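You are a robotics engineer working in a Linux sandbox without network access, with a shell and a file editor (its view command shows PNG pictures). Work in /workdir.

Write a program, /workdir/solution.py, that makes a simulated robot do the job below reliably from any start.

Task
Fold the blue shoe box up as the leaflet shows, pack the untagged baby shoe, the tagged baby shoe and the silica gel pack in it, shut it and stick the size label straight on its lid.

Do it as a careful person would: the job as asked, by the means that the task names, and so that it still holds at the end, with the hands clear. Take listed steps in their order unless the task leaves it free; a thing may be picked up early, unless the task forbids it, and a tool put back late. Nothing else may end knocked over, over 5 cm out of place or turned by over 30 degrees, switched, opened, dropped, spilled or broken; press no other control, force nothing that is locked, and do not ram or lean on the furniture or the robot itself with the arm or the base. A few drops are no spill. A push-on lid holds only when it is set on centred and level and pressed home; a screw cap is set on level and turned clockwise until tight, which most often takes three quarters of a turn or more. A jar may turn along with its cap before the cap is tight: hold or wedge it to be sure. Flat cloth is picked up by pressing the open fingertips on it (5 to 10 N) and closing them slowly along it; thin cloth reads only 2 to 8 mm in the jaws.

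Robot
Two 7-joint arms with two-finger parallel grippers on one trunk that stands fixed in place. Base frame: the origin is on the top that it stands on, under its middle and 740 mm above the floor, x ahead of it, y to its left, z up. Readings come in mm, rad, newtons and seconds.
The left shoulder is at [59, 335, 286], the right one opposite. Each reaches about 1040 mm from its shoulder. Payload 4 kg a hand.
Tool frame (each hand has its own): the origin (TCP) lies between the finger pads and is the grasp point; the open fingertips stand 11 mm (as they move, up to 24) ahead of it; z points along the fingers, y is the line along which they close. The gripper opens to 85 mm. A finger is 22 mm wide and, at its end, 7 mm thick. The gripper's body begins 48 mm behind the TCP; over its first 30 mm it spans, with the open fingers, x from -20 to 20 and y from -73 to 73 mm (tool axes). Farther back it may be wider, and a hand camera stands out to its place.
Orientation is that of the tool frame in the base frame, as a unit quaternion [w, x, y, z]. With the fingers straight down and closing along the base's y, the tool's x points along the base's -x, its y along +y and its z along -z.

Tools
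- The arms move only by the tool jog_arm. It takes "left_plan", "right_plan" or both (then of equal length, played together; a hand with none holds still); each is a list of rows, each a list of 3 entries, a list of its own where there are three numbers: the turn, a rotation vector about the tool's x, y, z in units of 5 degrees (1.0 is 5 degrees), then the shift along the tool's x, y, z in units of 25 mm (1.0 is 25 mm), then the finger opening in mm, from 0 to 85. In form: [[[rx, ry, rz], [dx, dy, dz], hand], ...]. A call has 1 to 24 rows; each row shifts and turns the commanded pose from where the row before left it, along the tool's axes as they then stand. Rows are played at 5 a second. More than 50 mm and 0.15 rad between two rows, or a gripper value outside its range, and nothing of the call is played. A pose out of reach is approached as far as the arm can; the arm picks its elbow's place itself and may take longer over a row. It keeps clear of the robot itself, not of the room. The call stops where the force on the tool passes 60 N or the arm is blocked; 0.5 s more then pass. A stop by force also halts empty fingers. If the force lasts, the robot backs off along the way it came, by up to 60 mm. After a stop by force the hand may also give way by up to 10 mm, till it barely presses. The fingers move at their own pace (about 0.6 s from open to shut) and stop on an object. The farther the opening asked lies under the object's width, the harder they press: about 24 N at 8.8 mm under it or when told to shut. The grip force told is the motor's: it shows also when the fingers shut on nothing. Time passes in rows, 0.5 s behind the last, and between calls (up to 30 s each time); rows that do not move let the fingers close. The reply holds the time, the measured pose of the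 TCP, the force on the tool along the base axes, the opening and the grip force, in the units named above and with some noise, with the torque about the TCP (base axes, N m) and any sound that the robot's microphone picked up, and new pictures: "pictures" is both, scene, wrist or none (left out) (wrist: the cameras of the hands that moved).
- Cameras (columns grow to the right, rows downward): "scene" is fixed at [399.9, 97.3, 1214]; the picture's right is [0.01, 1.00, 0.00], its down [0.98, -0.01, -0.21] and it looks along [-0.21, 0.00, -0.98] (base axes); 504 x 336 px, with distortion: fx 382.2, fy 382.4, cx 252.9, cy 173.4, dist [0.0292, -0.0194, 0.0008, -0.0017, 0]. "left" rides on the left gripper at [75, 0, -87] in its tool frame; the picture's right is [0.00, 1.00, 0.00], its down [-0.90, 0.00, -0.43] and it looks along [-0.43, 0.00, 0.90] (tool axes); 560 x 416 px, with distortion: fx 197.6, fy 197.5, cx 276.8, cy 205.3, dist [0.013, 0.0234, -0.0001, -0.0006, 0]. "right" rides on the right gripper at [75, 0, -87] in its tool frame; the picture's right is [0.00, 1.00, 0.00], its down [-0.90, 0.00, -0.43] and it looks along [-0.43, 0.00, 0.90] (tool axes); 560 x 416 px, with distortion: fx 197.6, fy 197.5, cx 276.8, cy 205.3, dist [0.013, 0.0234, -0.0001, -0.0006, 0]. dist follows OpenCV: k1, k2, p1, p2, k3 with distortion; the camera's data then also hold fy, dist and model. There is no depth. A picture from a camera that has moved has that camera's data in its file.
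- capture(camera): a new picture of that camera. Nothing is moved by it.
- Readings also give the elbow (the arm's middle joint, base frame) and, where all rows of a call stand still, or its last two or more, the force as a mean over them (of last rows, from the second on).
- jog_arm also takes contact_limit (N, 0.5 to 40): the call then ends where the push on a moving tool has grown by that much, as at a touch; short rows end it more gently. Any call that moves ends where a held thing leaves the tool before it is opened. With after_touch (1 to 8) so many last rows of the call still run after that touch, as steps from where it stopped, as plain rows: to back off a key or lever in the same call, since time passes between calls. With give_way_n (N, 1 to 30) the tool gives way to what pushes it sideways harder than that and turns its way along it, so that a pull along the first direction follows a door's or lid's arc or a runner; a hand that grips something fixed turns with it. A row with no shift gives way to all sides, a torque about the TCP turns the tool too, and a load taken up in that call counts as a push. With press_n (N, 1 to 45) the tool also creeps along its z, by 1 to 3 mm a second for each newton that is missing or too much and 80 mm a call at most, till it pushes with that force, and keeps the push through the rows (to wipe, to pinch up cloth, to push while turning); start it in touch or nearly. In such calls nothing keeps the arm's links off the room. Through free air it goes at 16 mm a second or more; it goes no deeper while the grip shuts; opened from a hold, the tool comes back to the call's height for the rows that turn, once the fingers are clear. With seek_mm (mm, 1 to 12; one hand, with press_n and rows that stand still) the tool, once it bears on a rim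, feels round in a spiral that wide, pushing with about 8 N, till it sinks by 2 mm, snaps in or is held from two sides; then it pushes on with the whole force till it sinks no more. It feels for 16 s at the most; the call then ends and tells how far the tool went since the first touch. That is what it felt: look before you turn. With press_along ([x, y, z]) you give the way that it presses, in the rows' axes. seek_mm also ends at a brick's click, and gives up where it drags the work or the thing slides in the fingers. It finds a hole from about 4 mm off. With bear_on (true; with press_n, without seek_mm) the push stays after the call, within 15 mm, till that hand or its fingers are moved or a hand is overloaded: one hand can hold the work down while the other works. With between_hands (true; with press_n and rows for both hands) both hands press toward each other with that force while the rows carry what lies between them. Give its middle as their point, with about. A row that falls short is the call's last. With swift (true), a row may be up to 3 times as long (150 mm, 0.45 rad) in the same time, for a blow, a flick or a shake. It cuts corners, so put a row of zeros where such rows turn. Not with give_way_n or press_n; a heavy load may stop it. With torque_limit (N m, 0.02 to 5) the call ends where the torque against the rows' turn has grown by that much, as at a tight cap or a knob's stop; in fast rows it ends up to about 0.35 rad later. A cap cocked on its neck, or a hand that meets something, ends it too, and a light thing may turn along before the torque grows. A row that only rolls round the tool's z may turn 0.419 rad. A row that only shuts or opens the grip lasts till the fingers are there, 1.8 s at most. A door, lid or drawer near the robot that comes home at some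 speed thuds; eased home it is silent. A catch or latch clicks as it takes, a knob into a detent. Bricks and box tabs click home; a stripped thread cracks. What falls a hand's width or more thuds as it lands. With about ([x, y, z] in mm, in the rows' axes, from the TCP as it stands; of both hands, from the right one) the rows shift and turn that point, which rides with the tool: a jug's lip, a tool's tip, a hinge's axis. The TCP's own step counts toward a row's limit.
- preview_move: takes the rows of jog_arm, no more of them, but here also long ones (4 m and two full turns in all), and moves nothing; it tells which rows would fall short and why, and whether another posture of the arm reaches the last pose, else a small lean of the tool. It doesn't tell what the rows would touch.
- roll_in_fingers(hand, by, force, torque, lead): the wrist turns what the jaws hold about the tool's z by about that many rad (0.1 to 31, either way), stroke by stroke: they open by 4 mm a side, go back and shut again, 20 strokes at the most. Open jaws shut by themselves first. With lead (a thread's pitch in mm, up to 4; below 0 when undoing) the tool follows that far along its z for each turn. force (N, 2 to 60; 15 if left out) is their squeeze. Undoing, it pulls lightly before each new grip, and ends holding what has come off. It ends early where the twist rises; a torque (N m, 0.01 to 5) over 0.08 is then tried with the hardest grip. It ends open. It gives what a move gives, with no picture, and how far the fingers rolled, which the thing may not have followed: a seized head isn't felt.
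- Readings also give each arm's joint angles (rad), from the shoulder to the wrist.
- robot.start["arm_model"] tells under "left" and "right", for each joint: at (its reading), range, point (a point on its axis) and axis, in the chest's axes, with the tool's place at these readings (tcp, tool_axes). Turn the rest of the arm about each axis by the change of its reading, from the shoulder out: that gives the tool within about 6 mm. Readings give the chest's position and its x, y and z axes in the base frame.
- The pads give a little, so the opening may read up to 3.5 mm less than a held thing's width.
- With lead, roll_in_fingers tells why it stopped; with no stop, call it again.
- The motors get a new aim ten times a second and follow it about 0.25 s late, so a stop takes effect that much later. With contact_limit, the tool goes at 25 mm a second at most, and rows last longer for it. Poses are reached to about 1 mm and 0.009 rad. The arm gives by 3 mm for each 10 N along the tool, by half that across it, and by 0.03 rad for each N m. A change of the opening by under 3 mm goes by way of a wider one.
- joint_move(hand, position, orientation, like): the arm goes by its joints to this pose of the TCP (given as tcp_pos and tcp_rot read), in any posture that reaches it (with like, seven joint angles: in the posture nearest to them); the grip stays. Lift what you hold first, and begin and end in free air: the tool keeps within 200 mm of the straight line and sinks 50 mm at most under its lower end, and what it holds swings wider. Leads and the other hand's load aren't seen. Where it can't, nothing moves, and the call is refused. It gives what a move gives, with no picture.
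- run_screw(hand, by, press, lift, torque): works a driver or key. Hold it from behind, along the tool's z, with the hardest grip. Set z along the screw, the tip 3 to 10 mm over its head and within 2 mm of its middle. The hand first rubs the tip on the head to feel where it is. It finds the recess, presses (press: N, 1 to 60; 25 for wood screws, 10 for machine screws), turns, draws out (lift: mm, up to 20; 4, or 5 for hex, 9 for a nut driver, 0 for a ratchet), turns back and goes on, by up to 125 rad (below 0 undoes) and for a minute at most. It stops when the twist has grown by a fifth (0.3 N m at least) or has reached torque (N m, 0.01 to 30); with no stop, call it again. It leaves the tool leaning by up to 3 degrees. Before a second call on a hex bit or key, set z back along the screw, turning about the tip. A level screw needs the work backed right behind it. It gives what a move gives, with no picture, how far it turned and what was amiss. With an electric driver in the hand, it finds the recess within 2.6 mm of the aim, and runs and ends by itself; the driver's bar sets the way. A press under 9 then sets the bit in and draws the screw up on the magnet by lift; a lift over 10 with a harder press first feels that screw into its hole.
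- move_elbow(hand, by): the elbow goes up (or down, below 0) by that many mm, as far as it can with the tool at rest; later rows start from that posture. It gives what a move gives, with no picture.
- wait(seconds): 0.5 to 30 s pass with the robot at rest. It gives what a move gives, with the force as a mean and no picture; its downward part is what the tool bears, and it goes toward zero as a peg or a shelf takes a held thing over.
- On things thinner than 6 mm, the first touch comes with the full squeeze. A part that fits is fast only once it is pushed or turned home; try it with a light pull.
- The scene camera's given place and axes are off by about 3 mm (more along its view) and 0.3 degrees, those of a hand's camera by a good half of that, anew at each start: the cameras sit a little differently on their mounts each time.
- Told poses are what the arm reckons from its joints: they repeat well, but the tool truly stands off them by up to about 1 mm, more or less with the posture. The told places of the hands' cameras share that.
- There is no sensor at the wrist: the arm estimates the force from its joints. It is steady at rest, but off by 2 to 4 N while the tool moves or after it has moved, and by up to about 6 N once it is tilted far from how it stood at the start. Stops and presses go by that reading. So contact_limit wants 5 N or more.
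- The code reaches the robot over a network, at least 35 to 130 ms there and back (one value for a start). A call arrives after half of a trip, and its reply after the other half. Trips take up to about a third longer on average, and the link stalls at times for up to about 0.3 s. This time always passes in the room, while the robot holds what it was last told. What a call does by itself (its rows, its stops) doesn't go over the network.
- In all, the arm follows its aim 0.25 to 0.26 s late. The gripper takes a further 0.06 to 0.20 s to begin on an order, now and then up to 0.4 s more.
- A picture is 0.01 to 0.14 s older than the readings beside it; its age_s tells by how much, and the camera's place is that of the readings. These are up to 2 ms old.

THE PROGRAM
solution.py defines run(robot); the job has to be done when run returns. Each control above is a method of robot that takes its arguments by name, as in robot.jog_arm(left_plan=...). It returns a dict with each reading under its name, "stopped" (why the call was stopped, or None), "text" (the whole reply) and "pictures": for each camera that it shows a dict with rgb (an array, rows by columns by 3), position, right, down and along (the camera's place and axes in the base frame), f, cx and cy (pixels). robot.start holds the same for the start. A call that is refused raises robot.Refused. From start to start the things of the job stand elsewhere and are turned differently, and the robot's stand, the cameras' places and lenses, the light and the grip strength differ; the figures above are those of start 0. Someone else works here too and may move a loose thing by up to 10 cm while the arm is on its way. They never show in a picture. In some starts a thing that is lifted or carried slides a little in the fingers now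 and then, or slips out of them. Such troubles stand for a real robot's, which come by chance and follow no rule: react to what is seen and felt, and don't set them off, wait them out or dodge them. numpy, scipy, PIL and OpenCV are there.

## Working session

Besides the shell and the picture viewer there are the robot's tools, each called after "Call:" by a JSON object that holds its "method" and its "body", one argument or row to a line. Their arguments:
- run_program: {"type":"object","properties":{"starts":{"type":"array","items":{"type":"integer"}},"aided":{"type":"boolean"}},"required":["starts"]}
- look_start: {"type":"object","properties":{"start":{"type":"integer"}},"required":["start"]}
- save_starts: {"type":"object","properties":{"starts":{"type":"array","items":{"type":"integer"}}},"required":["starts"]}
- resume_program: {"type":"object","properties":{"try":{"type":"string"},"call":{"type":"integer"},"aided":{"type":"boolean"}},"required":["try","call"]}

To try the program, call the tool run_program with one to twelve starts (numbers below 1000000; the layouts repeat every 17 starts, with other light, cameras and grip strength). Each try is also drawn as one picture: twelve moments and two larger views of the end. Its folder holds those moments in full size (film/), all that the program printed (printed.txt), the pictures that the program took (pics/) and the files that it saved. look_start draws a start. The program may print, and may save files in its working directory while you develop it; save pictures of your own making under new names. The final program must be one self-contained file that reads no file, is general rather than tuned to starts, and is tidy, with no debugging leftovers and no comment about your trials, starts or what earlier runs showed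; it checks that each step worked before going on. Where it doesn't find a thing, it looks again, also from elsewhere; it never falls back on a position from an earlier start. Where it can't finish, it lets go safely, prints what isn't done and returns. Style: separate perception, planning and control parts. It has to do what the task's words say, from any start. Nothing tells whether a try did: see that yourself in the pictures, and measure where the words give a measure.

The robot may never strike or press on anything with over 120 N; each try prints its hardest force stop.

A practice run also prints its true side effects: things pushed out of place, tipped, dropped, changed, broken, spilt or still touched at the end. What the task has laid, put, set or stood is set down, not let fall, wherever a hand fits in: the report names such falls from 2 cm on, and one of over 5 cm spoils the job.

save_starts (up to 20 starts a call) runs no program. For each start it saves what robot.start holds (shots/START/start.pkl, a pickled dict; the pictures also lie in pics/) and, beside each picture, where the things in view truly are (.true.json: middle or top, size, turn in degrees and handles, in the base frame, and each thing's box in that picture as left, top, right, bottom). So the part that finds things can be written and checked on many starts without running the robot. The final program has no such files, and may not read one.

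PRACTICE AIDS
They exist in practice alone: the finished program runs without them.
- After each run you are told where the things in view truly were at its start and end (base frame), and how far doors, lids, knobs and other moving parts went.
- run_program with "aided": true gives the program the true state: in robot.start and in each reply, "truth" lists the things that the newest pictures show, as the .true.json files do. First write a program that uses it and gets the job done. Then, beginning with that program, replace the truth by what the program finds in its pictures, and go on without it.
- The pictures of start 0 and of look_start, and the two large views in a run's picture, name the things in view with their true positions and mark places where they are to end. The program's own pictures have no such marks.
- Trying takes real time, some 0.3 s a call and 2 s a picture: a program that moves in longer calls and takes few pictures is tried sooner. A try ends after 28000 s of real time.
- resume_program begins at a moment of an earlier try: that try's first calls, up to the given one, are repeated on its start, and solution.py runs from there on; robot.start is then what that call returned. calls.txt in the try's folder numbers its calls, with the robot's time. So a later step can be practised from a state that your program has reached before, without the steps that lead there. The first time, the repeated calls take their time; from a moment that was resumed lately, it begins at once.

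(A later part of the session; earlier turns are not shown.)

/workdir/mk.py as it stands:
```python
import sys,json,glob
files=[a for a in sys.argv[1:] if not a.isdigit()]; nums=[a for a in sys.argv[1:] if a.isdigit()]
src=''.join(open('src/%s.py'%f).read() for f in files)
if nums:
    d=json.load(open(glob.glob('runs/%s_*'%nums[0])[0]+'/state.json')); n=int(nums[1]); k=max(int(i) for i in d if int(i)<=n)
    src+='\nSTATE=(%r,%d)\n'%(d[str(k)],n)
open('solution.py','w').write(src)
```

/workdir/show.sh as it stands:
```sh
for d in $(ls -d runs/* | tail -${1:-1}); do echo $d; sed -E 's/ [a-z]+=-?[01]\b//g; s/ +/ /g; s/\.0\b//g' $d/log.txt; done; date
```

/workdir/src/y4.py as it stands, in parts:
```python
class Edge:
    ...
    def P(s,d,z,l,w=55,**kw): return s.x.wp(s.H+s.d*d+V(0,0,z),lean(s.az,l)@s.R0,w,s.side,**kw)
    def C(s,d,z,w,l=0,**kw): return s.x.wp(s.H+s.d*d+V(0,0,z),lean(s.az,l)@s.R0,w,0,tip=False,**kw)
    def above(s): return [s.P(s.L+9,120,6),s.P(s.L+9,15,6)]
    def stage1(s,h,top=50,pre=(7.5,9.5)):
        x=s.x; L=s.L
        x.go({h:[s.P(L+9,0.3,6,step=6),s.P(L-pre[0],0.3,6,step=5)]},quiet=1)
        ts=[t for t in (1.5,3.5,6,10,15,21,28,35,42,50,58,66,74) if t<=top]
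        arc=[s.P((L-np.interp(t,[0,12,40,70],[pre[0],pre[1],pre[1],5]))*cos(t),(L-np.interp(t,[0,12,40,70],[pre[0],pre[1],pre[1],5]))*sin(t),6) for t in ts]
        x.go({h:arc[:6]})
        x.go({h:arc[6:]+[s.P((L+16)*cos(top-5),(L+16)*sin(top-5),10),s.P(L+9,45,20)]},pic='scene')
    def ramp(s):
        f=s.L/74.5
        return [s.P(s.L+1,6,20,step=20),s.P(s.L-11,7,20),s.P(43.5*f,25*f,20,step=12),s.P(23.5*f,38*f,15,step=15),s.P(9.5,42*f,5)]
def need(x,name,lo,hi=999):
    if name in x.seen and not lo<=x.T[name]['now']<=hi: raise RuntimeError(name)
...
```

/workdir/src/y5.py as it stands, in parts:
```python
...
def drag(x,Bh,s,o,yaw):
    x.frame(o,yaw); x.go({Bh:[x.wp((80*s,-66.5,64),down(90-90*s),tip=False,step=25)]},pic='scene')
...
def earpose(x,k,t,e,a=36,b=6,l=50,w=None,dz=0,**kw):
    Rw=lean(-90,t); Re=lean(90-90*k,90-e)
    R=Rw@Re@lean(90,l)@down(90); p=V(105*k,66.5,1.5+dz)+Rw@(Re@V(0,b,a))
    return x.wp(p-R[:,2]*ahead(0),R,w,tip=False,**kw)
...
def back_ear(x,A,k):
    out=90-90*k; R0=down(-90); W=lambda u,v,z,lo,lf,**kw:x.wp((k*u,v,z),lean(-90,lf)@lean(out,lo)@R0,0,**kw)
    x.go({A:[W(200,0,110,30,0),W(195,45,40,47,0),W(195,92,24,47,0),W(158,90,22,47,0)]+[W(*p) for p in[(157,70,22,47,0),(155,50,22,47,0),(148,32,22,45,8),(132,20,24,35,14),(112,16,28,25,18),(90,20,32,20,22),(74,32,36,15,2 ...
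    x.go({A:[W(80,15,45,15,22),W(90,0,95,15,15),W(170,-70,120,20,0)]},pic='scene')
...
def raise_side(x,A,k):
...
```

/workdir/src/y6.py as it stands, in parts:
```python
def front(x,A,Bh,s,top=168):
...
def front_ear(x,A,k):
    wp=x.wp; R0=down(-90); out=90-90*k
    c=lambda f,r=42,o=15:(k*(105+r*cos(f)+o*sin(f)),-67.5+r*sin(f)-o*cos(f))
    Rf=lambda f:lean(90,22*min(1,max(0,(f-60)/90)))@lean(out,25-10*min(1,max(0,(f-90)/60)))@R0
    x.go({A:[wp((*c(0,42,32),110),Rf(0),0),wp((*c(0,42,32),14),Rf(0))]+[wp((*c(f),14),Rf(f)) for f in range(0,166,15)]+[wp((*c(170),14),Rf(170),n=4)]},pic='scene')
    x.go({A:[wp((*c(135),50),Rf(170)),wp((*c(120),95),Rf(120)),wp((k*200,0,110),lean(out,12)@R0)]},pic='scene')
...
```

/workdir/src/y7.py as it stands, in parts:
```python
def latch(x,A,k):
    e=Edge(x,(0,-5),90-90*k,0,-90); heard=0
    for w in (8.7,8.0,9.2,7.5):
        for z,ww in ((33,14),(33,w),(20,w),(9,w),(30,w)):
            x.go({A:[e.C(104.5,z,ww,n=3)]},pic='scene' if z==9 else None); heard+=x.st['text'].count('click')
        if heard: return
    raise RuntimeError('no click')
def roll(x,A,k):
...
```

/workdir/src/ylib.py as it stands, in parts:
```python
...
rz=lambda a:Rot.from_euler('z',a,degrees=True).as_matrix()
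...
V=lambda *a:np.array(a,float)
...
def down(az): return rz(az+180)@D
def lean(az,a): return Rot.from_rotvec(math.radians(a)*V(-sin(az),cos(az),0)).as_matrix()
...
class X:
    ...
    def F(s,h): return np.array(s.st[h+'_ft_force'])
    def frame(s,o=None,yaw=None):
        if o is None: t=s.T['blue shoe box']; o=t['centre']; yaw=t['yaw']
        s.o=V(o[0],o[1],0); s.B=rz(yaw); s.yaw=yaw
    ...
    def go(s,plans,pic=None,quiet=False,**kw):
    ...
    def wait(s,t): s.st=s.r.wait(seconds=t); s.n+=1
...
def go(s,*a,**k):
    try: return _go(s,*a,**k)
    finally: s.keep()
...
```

Call:
{"method": "run_program", "body": {
  "starts": [16,33,50,67],
  "aided": true
}}

```text
start 16: the program ran to its end; ended at 69 s after 24 calls; force stops 0; side effects: shoebox is still touched; shoebox left side is still touched; picture: runs/041_start16/film.png
truly, at the start (base frame, mm): blue shoe box middle [276.0, 90.0, 2.0], turned 88.0 degrees; untagged baby shoe middle [356.0, -306.0, 31.0], turned -113.0 degrees; blue shoe box inside top [272.0, 90.0, 3.0], turned 88.0 degrees; tagged baby shoe middle [11.0, -168.0, 31.0], turned 103.0 degrees; silica gel pack middle [157.0, -242.0, 13.0], turned 171.0 degrees; size label middle [327.0, 458.0, 75.0], turned 124.0 degrees; shoe strap middle [363.0, -309.0, 46.0], turned to -0.0 degrees (shut 0.0, open 110.0); blue shoe box front wall middle [380.0, 87.0, 2.0], turned to 0.0 degrees (shut 90.0, open 0.0); blue shoe box right front ear middle [382.0, 222.0, 2.0], turned to -0.0 degrees (shut 90.0, open 0.0); blue shoe box left front ear middle [375.0, -48.0, 2.0], turned to -0.0 degrees (shut 90.0, open 0.0); blue shoe box right outer wall middle [280.0, 236.0, 2.0], turned to -0.0 degrees (shut 90.0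, open 0.0); blue shoe box left inner wall middle [270.0, -137.0, 2.0], turned to 0.0 degrees (shut 90.0, open 0.0); blue shoe box right wall top middle [281.0, 277.0, 2.0], turned to 0.0 degrees (shut 90.0, open 0.0); blue shoe box left wall top middle [271.0, -97.0, 2.0], turned to 0.0 degrees (shut 90.0, open 0.0); blue shoe box right inner wall middle [282.0, 317.0, 2.0], turned to 0.0 degrees (shut 90.0, open 0.0); blue shoe box left outer wall middle [272.0, -56.0, 2.0], turned to -0.0 degrees (shut 90.0, open 0.0)
truly, at the end (base frame, mm): blue shoe box middle [377.0, 69.0, 2.0], turned 91.0 degrees; untagged baby shoe middle [356.0, -306.0, 31.0], turned -113.0 degrees; blue shoe box inside top [373.0, 69.0, 3.0], turned 91.0 degrees; tagged baby shoe middle [11.0, -168.0, 31.0], turned 103.0 degrees; silica gel pack middle [157.0, -242.0, 13.0], turned 171.0 degrees; size label middle [327.0, 458.0, 75.0], turned 124.0 degrees; blue shoe box left outer wall middle [380.0, -77.0, 2.0], turned to -0.0 degrees (shut 90.0, open 0.0); blue shoe box left wall top middle [380.0, -118.0, 2.0], turned to 0.2 degrees (shut 90.0, open 0.0); blue shoe box left front ear middle [482.0, -64.0, 2.0], turned to 0.2 degrees (shut 90.0, open 0.0); blue shoe box left inner wall middle [381.0, -158.0, 2.0], turned to 0.1 degrees (shut 90.0, open 0.0); blue shoe box front wall middle [481.0, 71.0, 2.0], turned to 0.0 degrees (shut 90.0, open 0.0); blue shoe box right outer wall middle [374.0, 215.0, 2.0], turned to 0.0 degrees (shut 90.0, open 0.0); blue shoe box right front ear middle [477.0, 206.0, 2.0], turned to 0.2 degrees (shut 90.0, open 0.0); blue shoe box left back ear middle [277.0, -68.0, 2.0], turned to 0.2 degrees (shut 90.0, open 0.0); blue shoe box back wall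 middle [273.0, 67.0, 2.0], turned to -0.0 degrees (shut 90.0, open 0.0); blue shoe box right wall top middle [374.0, 256.0, 2.0], turned to 0.4 degrees (shut 90.0, open 0.0)
truly, parts that move: shoe strap turns from 0 (shut) to 110 (open) degrees: -0 at the start, -0 to -0 on the way, -0 at the end; blue shoe box front wall turns from 90 (shut) to 0 (open) degrees: 0 at the start, 0 to 0 on the way, 0 at the end; blue shoe box right front ear turns from 90 (shut) to 0 (open) degrees: -0 at the start, -0 to 0.2 on the way, 0.2 at the end; blue shoe box left front ear turns from 90 (shut) to 0 (open) degrees: -0 at the start, -0 to 0.2 on the way, 0.2 at the end; blue shoe box right outer wall turns from 90 (shut) to 0 (open) degrees: -0 at the start, -0 to -0 on the way, 0 at the end; blue shoe box left inner wall turns from 90 (shut) to 0 (open) degrees: 0 at the start, 0 to 0.1 on the way, 0.1 at the end; blue shoe box right wall top turns from 90 (shut) to 0 (open) degrees: 0 at the start, 0 to 0.6 on the way, 0.4 at the end; blue shoe box left wall top turns from 90 (shut) to 0 (open) degrees: 0 at the start, 0 to 0.6 on the way, 0.2 at the end

start 33: the program ran to its end; ended at 52 s after 40 calls; force stops 0; side effects: none; picture: runs/041_start33/film.png
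truly, at the start (base frame, mm): blue shoe box middle [276.0, 90.0, 2.0], turned 88.0 degrees; untagged baby shoe middle [356.0, -306.0, 31.0], turned -113.0 degrees; blue shoe box inside top [272.0, 90.0, 3.0], turned 88.0 degrees; tagged baby shoe middle [11.0, -168.0, 31.0], turned 103.0 degrees; silica gel pack middle [157.0, -242.0, 13.0], turned 171.0 degrees; size label middle [327.0, 458.0, 75.0], turned 124.0 degrees; shoe strap middle [363.0, -309.0, 46.0], turned to -0.0 degrees (shut 0.0, open 110.0); blue shoe box front wall middle [380.0, 87.0, 2.0], turned to 0.0 degrees (shut 90.0, open 0.0); blue shoe box right front ear middle [382.0, 222.0, 2.0], turned to -0.0 degrees (shut 90.0, open 0.0); blue shoe box left front ear middle [375.0, -48.0, 2.0], turned to -0.0 degrees (shut 90.0, open 0.0); blue shoe box left inner wall middle [270.0, -137.0, 2.0], turned to 0.0 degrees (shut 90.0, open 0.0); blue shoe box left wall top middle [271.0, -97.0, 2.0], turned to 0.0 degrees (shut 90.0, open 0.0); blue shoe box right outer wall middle [280.0, 236.0, 2.0], turned to -0.0 degrees (shut 90.0, open 0.0); blue shoe box left outer wall middle [272.0, -56.0, 2.0], turned to -0.0 degrees (shut 90.0, open 0.0); blue shoe box right wall top middle [281.0, 277.0, 2.0], turned to 0.0 degrees (shut 90.0, open 0.0); blue shoe box right inner wall middle [282.0, 317.0, 2.0], turned to 0.0 degrees (shut 90.0, open 0.0)
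truly, at the end (base frame, mm): blue shoe box middle [276.0, 90.0, 2.0], turned 88.0 degrees; untagged baby shoe middle [434.0, -356.0, 31.0], turned -82.0 degrees; blue shoe box inside top [272.0, 90.0, 3.0], turned 88.0 degrees; tagged baby shoe middle [11.0, -168.0, 31.0], turned 103.0 degrees; silica gel pack middle [157.0, -242.0, 13.0], turned 171.0 degrees; size label middle [327.0, 458.0, 75.0], turned 124.0 degrees; shoe strap middle [441.0, -355.0, 46.0], turned to -0.0 degrees (shut 0.0, open 110.0); blue shoe box left inner wall middle [270.0, -137.0, 2.0], turned to 0.0 degrees (shut 90.0, open 0.0); blue shoe box front wall middle [380.0, 87.0, 2.0], turned to 0.0 degrees (shut 90.0, open 0.0); blue shoe box right front ear middle [382.0, 222.0, 2.0], turned to -0.0 degrees (shut 90.0, open 0.0); blue shoe box left wall top middle [271.0, -97.0, 2.0], turned to 0.0 degrees (shut 90.0, open 0.0); blue shoe box right outer wall middle [280.0, 236.0, 2.0], turned to -0.0 degrees (shut 90.0, open 0.0); blue shoe box left front ear middle [375.0, -48.0, 2.0], turned to -0.0 degrees (shut 90.0, open 0.0); blue shoe box right wall top middle [281.0, 277.0, 2.0], turned to 0.0 degrees (shut 90.0, open 0.0); blue shoe box left outer wall middle [272.0, -56.0, 2.0], turned to -0.0 degrees (shut 90.0, open 0.0); blue shoe box right inner wall middle [282.0, 317.0, 2.0], turned to 0.0 degrees (shut 90.0, open 0.0)
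truly, parts that move: shoe strap turns from 0 (shut) to 110 (open) degrees: -0 at the start, -0 to -0 on the way, -0 at the end; blue shoe box front wall turns from 90 (shut) to 0 (open) degrees: 0 at the start, 0 to 0 on the way, 0 at the end; blue shoe box right front ear turns from 90 (shut) to 0 (open) degrees: -0 at the start, -0 to -0 on the way, -0 at the end; blue shoe box left front ear turns from 90 (shut) to 0 (open) degrees: -0 at the start, -0 to -0 on the way, -0 at the end; blue shoe box left inner wall turns from 90 (shut) to 0 (open) degrees: 0 at the start, 0 to 0 on the way, 0 at the end; blue shoe box left wall top turns from 90 (shut) to 0 (open) degrees: 0 at the start, 0 to 0 on the way, 0 at the end; blue shoe box right outer wall turns from 90 (shut) to 0 (open) degrees: -0 at the start, -0 to -0 on the way, -0 at the end; blue shoe box left outer wall turns from 90 (shut) to 0 (open) degrees: -0 at the start, -0 to -0 on the way, -0 at the end

start 50: the program ran to its end; ended at 15 s after 7 calls; force stops 0; side effects: box label is still touched; picture: runs/041_start50/film.png
truly, at the start (base frame, mm): blue shoe box middle [276.0, 90.0, 2.0], turned 88.0 degrees; untagged baby shoe middle [356.0, -306.0, 31.0], turned -113.0 degrees; blue shoe box inside top [272.0, 90.0, 3.0], turned 88.0 degrees; tagged baby shoe middle [11.0, -168.0, 31.0], turned 103.0 degrees; silica gel pack middle [157.0, -242.0, 13.0], turned 171.0 degrees; size label middle [327.0, 458.0, 75.0], turned 124.0 degrees; blue shoe box right front ear middle [382.0, 222.0, 2.0], turned to -0.0 degrees (shut 90.0, open 0.0); blue shoe box front wall middle [380.0, 87.0, 2.0], turned to 0.0 degrees (shut 90.0, open 0.0); blue shoe box right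 outer wall middle [280.0, 236.0, 2.0], turned to -0.0 degrees (shut 90.0, open 0.0); shoe strap middle [363.0, -309.0, 46.0], turned to -0.0 degrees (shut 0.0, open 110.0); blue shoe box right wall top middle [281.0, 277.0, 2.0], turned to 0.0 degrees (shut 90.0, open 0.0); blue shoe box left front ear middle [375.0, -48.0, 2.0], turned to -0.0 degrees (shut 90.0, open 0.0); blue shoe box right inner wall middle [282.0, 317.0, 2.0], turned to 0.0 degrees (shut 90.0, open 0.0); blue shoe box right back ear middle [177.0, 228.0, 2.0], turned to 0.0 degrees (shut 90.0, open 0.0); blue shoe box back wall middle [172.0, 93.0, 2.0], turned to -0.0 degrees (shut 90.0, open 0.0); blue shoe box left outer wall middle [272.0, -56.0, 2.0], turned to -0.0 degrees (shut 90.0, open 0.0)
truly, at the end (base frame, mm): blue shoe box middle [276.0, 90.0, 2.0], turned 88.0 degrees; untagged baby shoe middle [356.0, -306.0, 31.0], turned -113.0 degrees; blue shoe box inside top [272.0, 90.0, 3.0], turned 88.0 degrees; tagged baby shoe middle [11.0, -168.0, 31.0], turned 103.0 degrees; silica gel pack middle [157.0, -242.0, 13.0], turned 171.0 degrees; size label middle [384.0, 497.0, 81.0], turned 124.0 degrees; label feeder middle [353.0, 476.0, 38.0], turned 124.0 degrees; blue shoe box right inner wall middle [282.0, 317.0, 2.0], turned to 0.0 degrees (shut 90.0, open 0.0); blue shoe box right wall top middle [281.0, 277.0, 2.0], turned to 0.0 degrees (shut 90.0, open 0.0); shoe strap middle [363.0, -309.0, 46.0], turned to -0.0 degrees (shut 0.0, open 110.0); blue shoe box right front ear middle [382.0, 222.0, 2.0], turned to -0.0 degrees (shut 90.0, open 0.0); blue shoe box right outer wall middle [280.0, 236.0, 2.0], turned to -0.0 degrees (shut 90.0, open 0.0); blue shoe box left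 inner wall middle [270.0, -137.0, 2.0], turned to 0.0 degrees (shut 90.0, open 0.0); blue shoe box left front ear middle [375.0, -48.0, 2.0], turned to -0.0 degrees (shut 90.0, open 0.0); blue shoe box left wall top middle [271.0, -97.0, 2.0], turned to 0.0 degrees (shut 90.0, open 0.0); blue shoe box left outer wall middle [272.0, -56.0, 2.0], turned to -0.0 degrees (shut 90.0, open 0.0)
truly, parts that move: blue shoe box right front ear turns from 90 (shut) to 0 (open) degrees: -0 at the start, -0 to -0 on the way, -0 at the end; blue shoe box front wall turns from 90 (shut) to 0 (open) degrees: 0 at the start, 0 to 0 on the way, 0 at the end; blue shoe box right outer wall turns from 90 (shut) to 0 (open) degrees: -0 at the start, -0 to -0 on the way, -0 at the end; shoe strap turns from 0 (shut) to 110 (open) degrees: -0 at the start, -0 to -0 on the way, -0 at the end; blue shoe box right wall top turns from 90 (shut) to 0 (open) degrees: 0 at the start, 0 to 0 on the way, 0 at the end; blue shoe box left front ear turns from 90 (shut) to 0 (open) degrees: -0 at the start, -0 to -0 on the way, -0 at the end; blue shoe box right inner wall turns from 90 (shut) to 0 (open) degrees: 0 at the start, 0 to 0 on the way, 0 at the end; blue shoe box right back ear turns from 90 (shut) to 0 (open) degrees: 0 at the start, 0 to 0 on the way, 0 at the end

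start 67: the program ran to its end; ended at 12 s after 6 calls; force stops 0; side effects: box label is still touched; box label does not stay where it was left; picture: runs/041_start67/film.png
truly, at the start (base frame, mm): blue shoe box middle [276.0, 90.0, 2.0], turned 88.0 degrees; untagged baby shoe middle [356.0, -306.0, 31.0], turned -113.0 degrees; blue shoe box inside top [272.0, 90.0, 3.0], turned 88.0 degrees; tagged baby shoe middle [11.0, -168.0, 31.0], turned 103.0 degrees; silica gel pack middle [157.0, -242.0, 13.0], turned 171.0 degrees; size label middle [327.0, 458.0, 75.0], turned 124.0 degrees; shoe strap middle [363.0, -309.0, 46.0], turned to -0.0 degrees (shut 0.0, open 110.0); blue shoe box left front ear middle [375.0, -48.0, 2.0], turned to -0.0 degrees (shut 90.0, open 0.0); blue shoe box left inner wall middle [270.0, -137.0, 2.0], turned to 0.0 degrees (shut 90.0, open 0.0); blue shoe box left wall top middle [271.0, -97.0, 2.0], turned to 0.0 degrees (shut 90.0, open 0.0); blue shoe box right front ear middle [382.0, 222.0, 2.0], turned to -0.0 degrees (shut 90.0, open 0.0); blue shoe box left outer wall middle [272.0, -56.0, 2.0], turned to -0.0 degrees (shut 90.0, open 0.0); blue shoe box front wall middle [380.0, 87.0, 2.0], turned to 0.0 degrees (shut 90.0, open 0.0); blue shoe box right outer wall middle [280.0, 236.0, 2.0], turned to -0.0 degrees (shut 90.0, open 0.0); blue shoe box right wall top middle [281.0, 277.0, 2.0], turned to 0.0 degrees (shut 90.0, open 0.0); blue shoe box right inner wall middle [282.0, 317.0, 2.0], turned to 0.0 degrees (shut 90.0, open 0.0)
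truly, at the end (base frame, mm): blue shoe box middle [276.0, 90.0, 2.0], turned 88.0 degrees; untagged baby shoe middle [356.0, -306.0, 31.0], turned -113.0 degrees; blue shoe box inside top [272.0, 90.0, 3.0], turned 88.0 degrees; tagged baby shoe middle [11.0, -168.0, 31.0], turned 103.0 degrees; silica gel pack middle [157.0, -242.0, 13.0], turned 171.0 degrees; size label middle [312.0, 448.0, 105.0], turned 124.0 degrees; label feeder middle [288.0, 432.0, 49.0], turned 124.0 degrees; blue shoe box right inner wall middle [282.0, 317.0, 2.0], turned to 0.0 degrees (shut 90.0, open 0.0); blue shoe box right wall top middle [281.0, 277.0, 2.0], turned to 0.0 degrees (shut 90.0, open 0.0); blue shoe box right outer wall middle [280.0, 236.0, 2.0], turned to -0.0 degrees (shut 90.0, open 0.0); blue shoe box right front ear middle [382.0, 222.0, 2.0], turned to -0.0 degrees (shut 90.0, open 0.0); shoe strap middle [363.0, -309.0, 46.0], turned to -0.0 degrees (shut 0.0, open 110.0); blue shoe box left front ear middle [375.0, -48.0, 2.0], turned to -0.0 degrees (shut 90.0, open 0.0); blue shoe box left inner wall middle [270.0, -137.0, 2.0], turned to 0.0 degrees (shut 90.0, open 0.0); blue shoe box right back ear middle [177.0, 228.0, 2.0], turned to 0.0 degrees (shut 90.0, open 0.0); blue shoe box left wall top middle [271.0, -97.0, 2.0], turned to 0.0 degrees (shut 90.0, open 0.0)
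truly, parts that move: shoe strap turns from 0 (shut) to 110 (open) degrees: -0 at the start, -0 to -0 on the way, -0 at the end; blue shoe box left front ear turns from 90 (shut) to 0 (open) degrees: -0 at the start, -0 to -0 on the way, -0 at the end; blue shoe box left inner wall turns from 90 (shut) to 0 (open) degrees: 0 at the start, 0 to 0 on the way, 0 at the end; blue shoe box left wall top turns from 90 (shut) to 0 (open) degrees: 0 at the start, 0 to 0 on the way, 0 at the end; blue shoe box right front ear turns from 90 (shut) to 0 (open) degrees: -0 at the start, -0 to -0 on the way, -0 at the end; blue shoe box left outer wall turns from 90 (shut) to 0 (open) degrees: -0 at the start, -0 to -0 on the way, -0 at the end; blue shoe box front wall turns from 90 (shut) to 0 (open) degrees: 0 at the start, 0 to 0 on the way, 0 at the end; blue shoe box right outer wall turns from 90 (shut) to 0 (open) degrees: -0 at the start, -0 to -0 on the way, -0 at the end
```

```bash
cd /workdir && sh show.sh 4 | cut -c1-200 | grep -v 'ANG [0-9]* *\(bw~=[0-9]*\)\? *\(fw~=0\)\? *\(box\|old\) \[276'
```

```text
runs/041_start16
3 t8 l err [-0.3 0. 3.7] F [-1.9 0.8 11.1] w 0 r err [ 0.3 -0.1 3.5] F [-0.5 1.6 12. ] w 0
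4 t9 l err [0.1 3.4 3.5] F [-2.2 6.6 13.2] w 0 r err [0.9 2.1 3.6] F [ 1.9 7.3 11.2] w 0
 ANG 4 bw~=0 fw~=0 box [282, 91, 2] 89 0
5 t10 l err [0.2 4.5 3.9] F [-2.5 7.9 11.6] w 0 r err [0.9 1.5 3.6] F [ 1.4 4.1 10.4] w 0
 ANG 5 bw~=0 fw~=0 box [302, 91, 2] 90 0
6 t12 l err [1.3 1.6 3.8] F [ 2.1 3.3 10. ] w 0 r err [1.9 1.1 3.7] F [ 1.4 4.3 10.7] w 0
 ANG 6 bw~=0 fw~=0 box [376, 70, 2] 91 0
7 t13 l err [0.1 0.6 0.6] F [-1. 1.4 -0.1] w 0 r err [ 0.3 -0.3 -0.4] F [ 0.5 0.7 -0.5] w 0
 ANG 7 bw~=0 fw~=0 box [377, 70, 2] 91 0
11 t22 l err [ 0.6 0.5 -0.4] F [0.1 0.9 0.6] w 55.2
12 t24 l err [ 0.7 -0.3 -0.1] F [-1.9 0.5 -0.1] w 54.8
 ANG 12 box [377, 70, 2] 91 0
13 t28 l err [ 0.5 -0.3 -0.1] F [-1.3 -0.1 -0.4] w 54.8
 ANG 13 box [377, 70, 2] 91 0
15 t41 l err [ 0.7 -0.4 0.3] F [-1.4 1. 0.5] w 54.8
 ANG 15 box [377, 70, 2] 91 0
18 t51 l err [ 0.4 -0.7 12.6] F [ 2.5 7.4 31.9] w 0 r err [-0.5 0.7 -0.2] F [1.1 0.9 0.5] w 55.6
 ANG 18 box [377, 69, 2] 91 0
20 t55 r err [-0.3 0.5 0.3] F [1.6 0.9 0.7] w 55.6
21 t57 r err [-0.1 0.9 0.7] F [2. 0.2 0.7] w 55.6
 ANG 21 box [377, 69, 2] 91 0
22 t63 r err [0.7 0.4 0.5] F [0.1 1.4 0.8] w 0
23 t66 r err [0.7 0.6 0.7] F [-0.2 1.1 1.1] w 0
24 t69 r err [-0.5 -0.1 2.6] F [-1.2 -1.1 6.2] w 0
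 ANG 24 box [377, 69, 2] 91 0
ABORT back wall
runs/041_start33
('width', -30, 35) w 41.6 [357, -306, 39] -114 0 [-0.7 -1.1 0.9]
('width', -30, 20) w 42.8 [355, -306, 38] -113 0 [-1. -0.5 -0.3]
('width', 10, 25) w 48.8 [355, -305, 40] -113 0 [-0.7 -1.2 0.2]
('width', 30, 12) w 52.4 [356, -306, 40] -113 0 [ 0.3 -1.4 1.3]
14 t27 r err [-0.4 0.2 6.2] F [ 0.4 -4.2 22. ] w 22.3
in w 22.3 [357, -308, 59] -114 44 [-4. 1.2 22. ]
heel w 22.1 [358, -308, 59] -114 44 [-1.9 -0.6 18.8]
 ! 18 ['stopped in row 3 (right hand): the held thing left the tool; the commanded pose is now the measured one']
 ! 19 ['stopped in row 2 (right hand): the held thing left the tool; the commanded pose is now the measured one']
20 t32 r err [-0.2 -0.1 -0.1] F [ 0.4 -0.1 1.1] w 0
up w 0 [358, -330, 31] -133 0 [-0.2 -0.3 1.1]
down w 20 [370, -383, 31] -165 0 [-0.4 -0.1 0.9]
24 t37 r err [-1.7 -0.8 7.4] F [ 0.2 -2.2 20.3] w 22.1
in w 22.1 [381, -379, 58] -155 42 [-0.8 2.1 20.3]
heel lean w 22.1 [381, -380, 58] -155 43 [-1.4 -0.1 21. ]
 ! 28 ['stopped in row 3 (right hand): the held thing left the tool; the commanded pose is now the measured one']
29 t41 r err [ 0.3 -0.1 -0.3] F [0.7 0.5 1.8] w 0
up w 0 [403, -373, 31] -122 0 [-0.5 -0.7 1.8]
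down w 20 [435, -358, 31] -83 0 [-0.1 -1.9 0.6]
33 t46 r err [ 0.4 -0.3 -1. ] F [-0.1 -0.2 1.3] w 22.1
in w 22.1 [435, -358, 31] -83 0 [-0.2 0.1 1.3]
side w 7.1 [434, -357, 31] -82 0 [-0.1 0.3 2.2]
37 t49 r err [ 0.1 -0.4 -0.1] F [ 0.3 -0.8 0.6] w 7.1
up w 7.1 [435, -356, 90] -82 0 [-0.8 -0.4 0.6]
down w 20 [434, -356, 31] -82 0 [ 0.2 -1.7 -0.1]
runs/041_start50
1 t5 l err [ 0.1 -0.1 -0.5] F [-1.2 0.5 -0.5] w 24.8
in [327, 458, 75] 124 0 [74, 76] [296, 437, 38]
2 t7 l err [ 0.3 -1.1 4.6] F [-2.8 -3.8 7.9] w 1.3
shut [327, 458, 81] 124 0 [74, 89] [296, 437, 38]
3 t8 l err [0.1 2.2 3.7] F [-2.1 1.9 6.1] w 1.5
(4, 80) [327, 458, 81] 124 0 [74, 88] [296, 437, 38]
4 t9 l err [-0. 7.1 1.1] F [-0.1 14.1 3.6] w 2
(10, 80) [327, 458, 80] 124 0 [74, 85] [296, 437, 38]
5 t10 l err [0. 7.2 1. ] F [-1.3 12.9 3.4] w 1.5
(20, 80) [335, 464, 77] 124 8 [69, 85] [300, 440, 44]
6 t12 l err [0. 6.3 0.4] F [-0.9 11. 2.3] w 1.3
(40, 82) [353, 476, 77] 124 11 [67, 87] [317, 452, 46]
7 t15 l err [-0.4 8.6 -0.7] F [-0.5 12.5 2.2] w 1.3
(80, 85) [384, 497, 81] 124 0 [74, 88] [353, 476, 38]
runs/041_start67
1 t5 l err [0.3 0.2 0.5] F [-1.9 -0.5 1.1] w 24
in [327, 458, 75] 124 0 [74, 76] [296, 437, 38]
2 t7 l err [ 0.8 -4.1 3.5] F [-0.4 -7.6 6.4] w 1.1
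shut [327, 458, 80] 124 0 [74, 86] [296, 437, 38]
3 t8 l err [ 1. -3.8 2.7] F [ 0.8 -6. 3.4] w 0.3
(-3, 87) [327, 458, 84] 124 0 [74, 93] [296, 437, 38]
4 t9 l err [ 1. -4. 0.3] F [ 0.4 -4.4 -0.2] w 1.1
(-9, 96) [327, 458, 87] 124 0 [74, 100] [296, 437, 38]
5 t11 l err [ 1. -1.6 -3.8] F [ 1.8 -2.8 -10.3] w 2.7
(-18, 108) [325, 457, 92] 124 1 [76, 108] [295, 437, 39]
6 t12 l err [ 0.9 -0.7 -1. ] F [ 0.9 2.8 -13.4] w 1.9
(-30, 124) [312, 448, 105] 124 12 [84, 126] [288, 432, 49]
ABORT heavy
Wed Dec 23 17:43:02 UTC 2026
```

```bash
cd /workdir && python - <<'E'
import cv2,numpy as np
def crop(f,x0,y0,w,h,s): 
    im=cv2.imread(f)[y0:y0+h,x0:x0+w].astype(float); im=(255*(im/255)**0.55).astype(np.uint8); return cv2.resize(im,None,fx=s,fy=s,interpolation=cv2.INTER_CUBIC)
a=[crop('runs/041_start50/pics/%s_left.png'%n,200,120,160,180,2.3) for n in ['001','002','004','007']]
b=[crop('runs/041_start67/pics/%s_left.png'%n,200,120,160,180,2.3) for n in ['003','004','005','006']]
cv2.imwrite('v/a.png',np.vstack([np.hstack(a),np.hstack(b)]))
E
```

```text
[ WARN:0@0.029] global loadsave.cpp:275 findDecoder imread_('runs/041_start50/pics/002_left.png'): can't open/read file: check file path/integrity
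Traceback (most recent call last):
  File "<stdin>", line 4, in <module>
  File "<stdin>", line 3, in crop
TypeError: 'NoneType' object is not subscriptable
```

View /workdir/v/a.png

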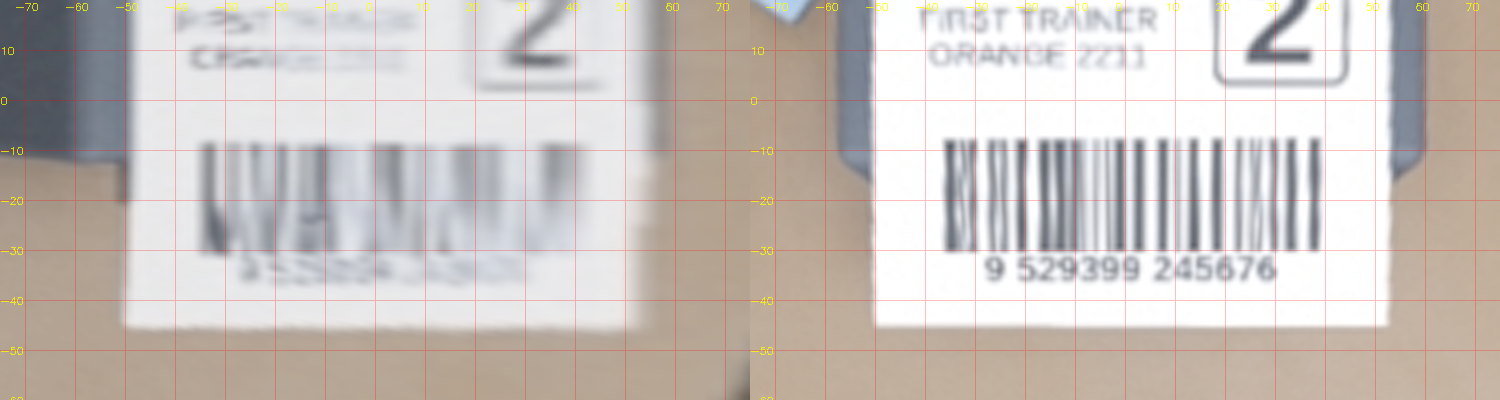

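```bash
cd /workdir && ls runs/041_start50/pics runs/041_start67/pics | grep png | tr '\n' ' '; python - <<'E'
import cv2,numpy as np,glob
def crop(f,x0,y0,w,h,s): 
    im=cv2.imread(f)[y0:y0+h,x0:x0+w].astype(float); im=(255*(im/255)**0.55).astype(np.uint8); return cv2.resize(im,None,fx=s,fy=s,interpolation=cv2.INTER_CUBIC)
L=lambda d:[crop(f,200,120,160,180,2.3) for f in sorted(glob.glob('runs/%s/pics/*_left.png'%d))[-4:]]
cv2.imwrite('v/a.png',np.vstack([np.hstack(L('041_start50')),np.hstack(L('041_start67'))]))
E
```

```text
000_left.png 000_right.png 000_scene.png 001_left.png 003_left.png 004_left.png 005_left.png 006_left.png 007_left.png 009_left.png 000_left.png 000_right.png 000_scene.png 001_left.png 003_left.png 004_left.png 005_left.png 006_left.png 008_left.png 
```

View /workdir/v/a.png

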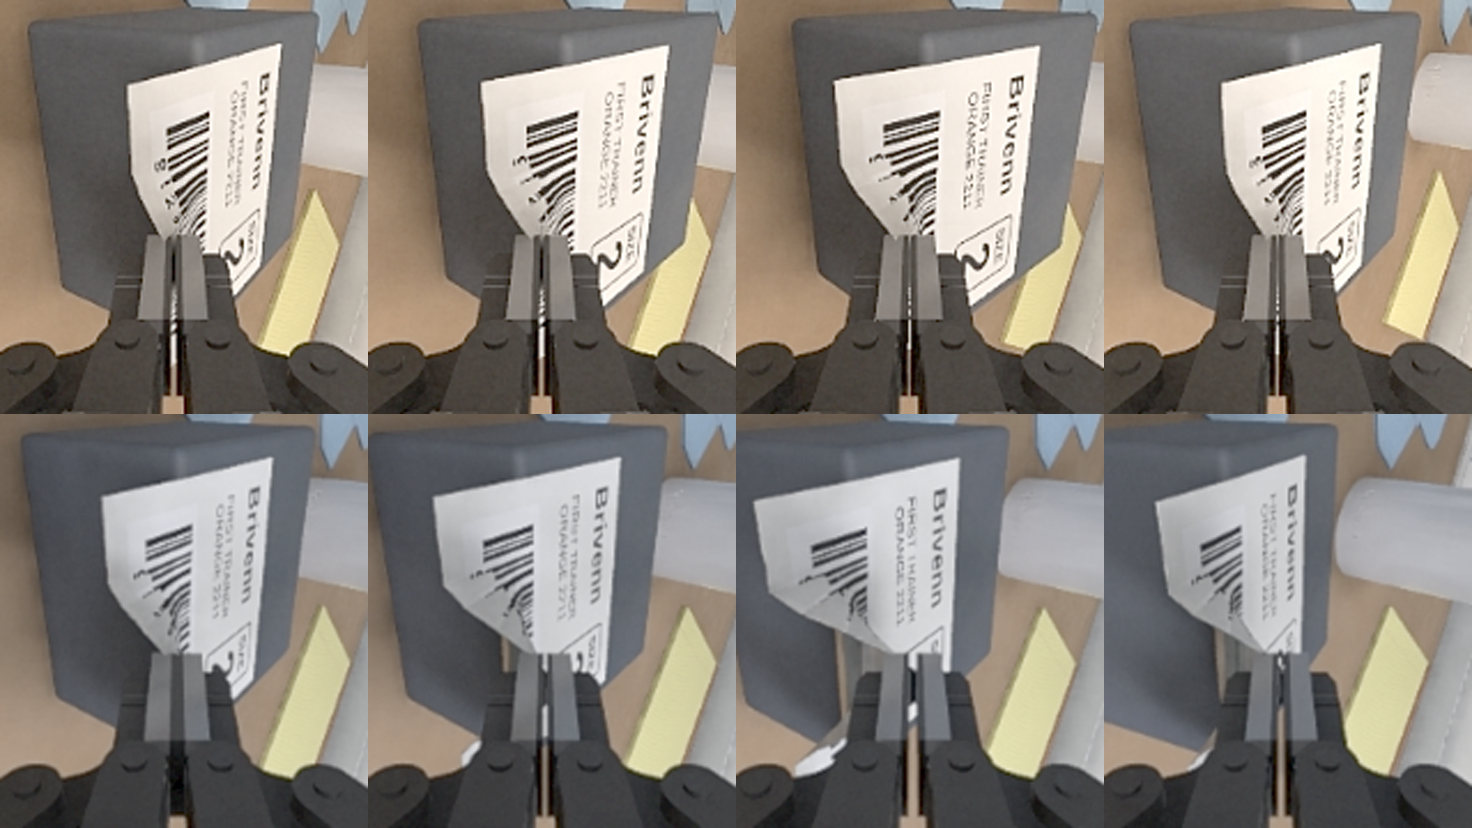

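```bash
cd /workdir && cat > src/z1.py <<'E'
def slide(x,pts,o,yaw,step=20):
    o0,y0=x.o.copy(),x.yaw; n=max(2,int(max(np.linalg.norm(V(*o,0)-o0)/step,abs(yaw-y0)/5))+1); P={h:[] for h in pts}
    for f in np.arange(1,n+1)/n:
        f=f*f*(3-2*f)*.5+f*.5; B=rz(y0+(yaw-y0)*f); c=o0+(V(*o,0)-o0)*f
        for h in pts:
            p,R=x.cmd[h]; P[h].append(x.wp(rz(-yaw)@(c+B@rz(-y0)@(p-o0)-V(*o,0)),rz(-yaw)@B@rz(-y0)@R,tip=False))
    x.frame(o,yaw); x.go(P,pic='scene')
def back(x,A,Bh,s):
    wp=x.wp; k=-s; RB=down(90-90*s); e=Edge(x,(105*k,97),90-90*k,63,90); RP=lean(-90,15)@down(-90)
    x.go({Bh:[wp((80*s,-66.5,64),RB,25,tip=False,n=2),wp((80*s,-66.5,95),RB,25),wp((50*s,28,95),RP,0),wp((50*s,28,12),RP),wp((50*s,28,-3),RP,step=6)],A:e.above()})
    e.stage1(A)
    at=lambda *a,**kw:earpose(x,k,*a,**kw)
    x.go({A:e.ramp()+[e.C(0,56,20,n=2),at(0,90),at(0,90,w=0,n=3)]})
    x.go({A:[at(t,90) for t in (3,7,12,18,25,33,41,48)]})
    x.go({A:[at(t,e) for t,e in ((55,85),(62,78),(68,71),(74,64),(79,58),(85,55),(90,55))]},pic='scene'); need(x,'back wall',75)
    x.go({A:[at(90,55,dz=-10,step=4)]})
    x.go({Bh:[wp((50*s,28,10),RP,step=6),wp((60*s,20,100),RP),wp((170*s,-60,130),RP)]},pic='scene')
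def box(x):
    A='right'; B='left'; s=1; wp=x.wp
    x.frame((276,90),88); front(x,A,B,s); drag(x,B,s,(420,60),90); back(x,A,B,s)
    back_ear(x,B,s); front_ear(x,B,s); raise_side(x,B,s); roll(x,B,s); latch(x,B,s)
    x.go({B:[wp((104.5,-5,40),down(-90),14,tip=False,n=2),wp((104.5,0,58),down(-90),14,tip=False,n=2),wp((104.5,0,58),down(-90),0,tip=False,n=3)]})
    at=lambda *a,**kw:earpose(x,-1,*a,**kw)
    x.go({A:[at(90,55,dz=0,step=4),at(90,55,w=20,n=3),at(90,55,w=20,a=80,b=-40),wp((-220,0,110),lean(180,30)@down(-90),0)]},pic='scene')
    slide(x,{B:0,A:0},(335,90),90)
    x.go({B:[wp((104.5,0,55),down(-90),0,tip=False,n=2)]})
    back_ear(x,A,-1); front_ear(x,A,-1); raise_side(x,A,-1); roll(x,A,-1); latch(x,A,-1)
    e=Edge(x,(0,-5),180,0,-90)
    x.go({A:[e.C(104.5,34,30,n=3),e.C(104.5,150,30),wp((-200,-60,200),down(-90),85)]},pic='both')
def label(x,l0,dp,u,way,hold=False,lim=12):
    wp=x.wp; h='left'; x.frame((327,458),124); e=Edge(x,(0,-46),-90,0,180)
    U=lambda u,d,z,l,w,**kw:wp((u,-46-d,z),lean(-90,l)@e.R0,w,-e.side,**kw)
    def rep(s): t=x.T['size label']; x.p(s,t['centre'],t['yaw'],t['tilt'],t['foot_top_z'],x.T.get('label feeder',{}).get('centre'))
    x.go({h:[U(u,30,150,l0,24),U(u,20,85,l0,24),U(u,-dp+2,82,l0,24,step=10)]})
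    x.go({h:[U(u,-dp+2,82,l0,w) for w in (18,12,6,0,0,0)]},pic='wrist'); rep('shut')
    if hold:
        R=lean(135,50)@down(135+180); x.go({'right':[wp((0,80,200),R,0),wp((0,80,95),R),wp((0,80,72),R,step=6)]},pic='scene')
    for u_,d,z,t in way:
        x.go({h:[U(u_,d-dp,z,l0,0,step=3)]},pic='wrist'); rep((u_,d,z))
        if t: x.wait(t); x.p(x.F(h))
        if abs(x.F(h)[2])>lim: raise RuntimeError('heavy')
def run(robot):
    x=X(robot); var={1190:0,915:1,1533:2,1021:3}[int(robot.start['pictures']['scene']['position'][0])]
    try: [box,
      lambda x:label(x,55,13,38,[(38,-7,96,0),(37,-16,107,0),(32,-20,118,0),(24,-24,130,0),(14,-28,142,0),(4,-32,155,0),(-6,-36,170,0),(-10,-36,190,0)],lim=13.5),
      lambda x:label(x,55,13,0,[(0,-7,96,0),(0,-16,107,0),(0,-20,114,0),(0,-22,120,0),(0,-24,126,0),(0,-26,134,0),(0,-30,150,0),(0,-30,170,0)],True,45),
      lambda x:label(x,55,13,0,[(0,-7,96,0),(0,-16,106,10),(0,-30,110,5),(0,-50,106,0),(0,-62,98,0),(0,-72,90,5),(0,-90,90,0),(0,-110,95,0)],lim=13.5)][var](x)
    except RuntimeError as e: x.p('ABORT',e)
E
python mk.py ylib y4 y5 y7 z1
```

```text
(no output)
```

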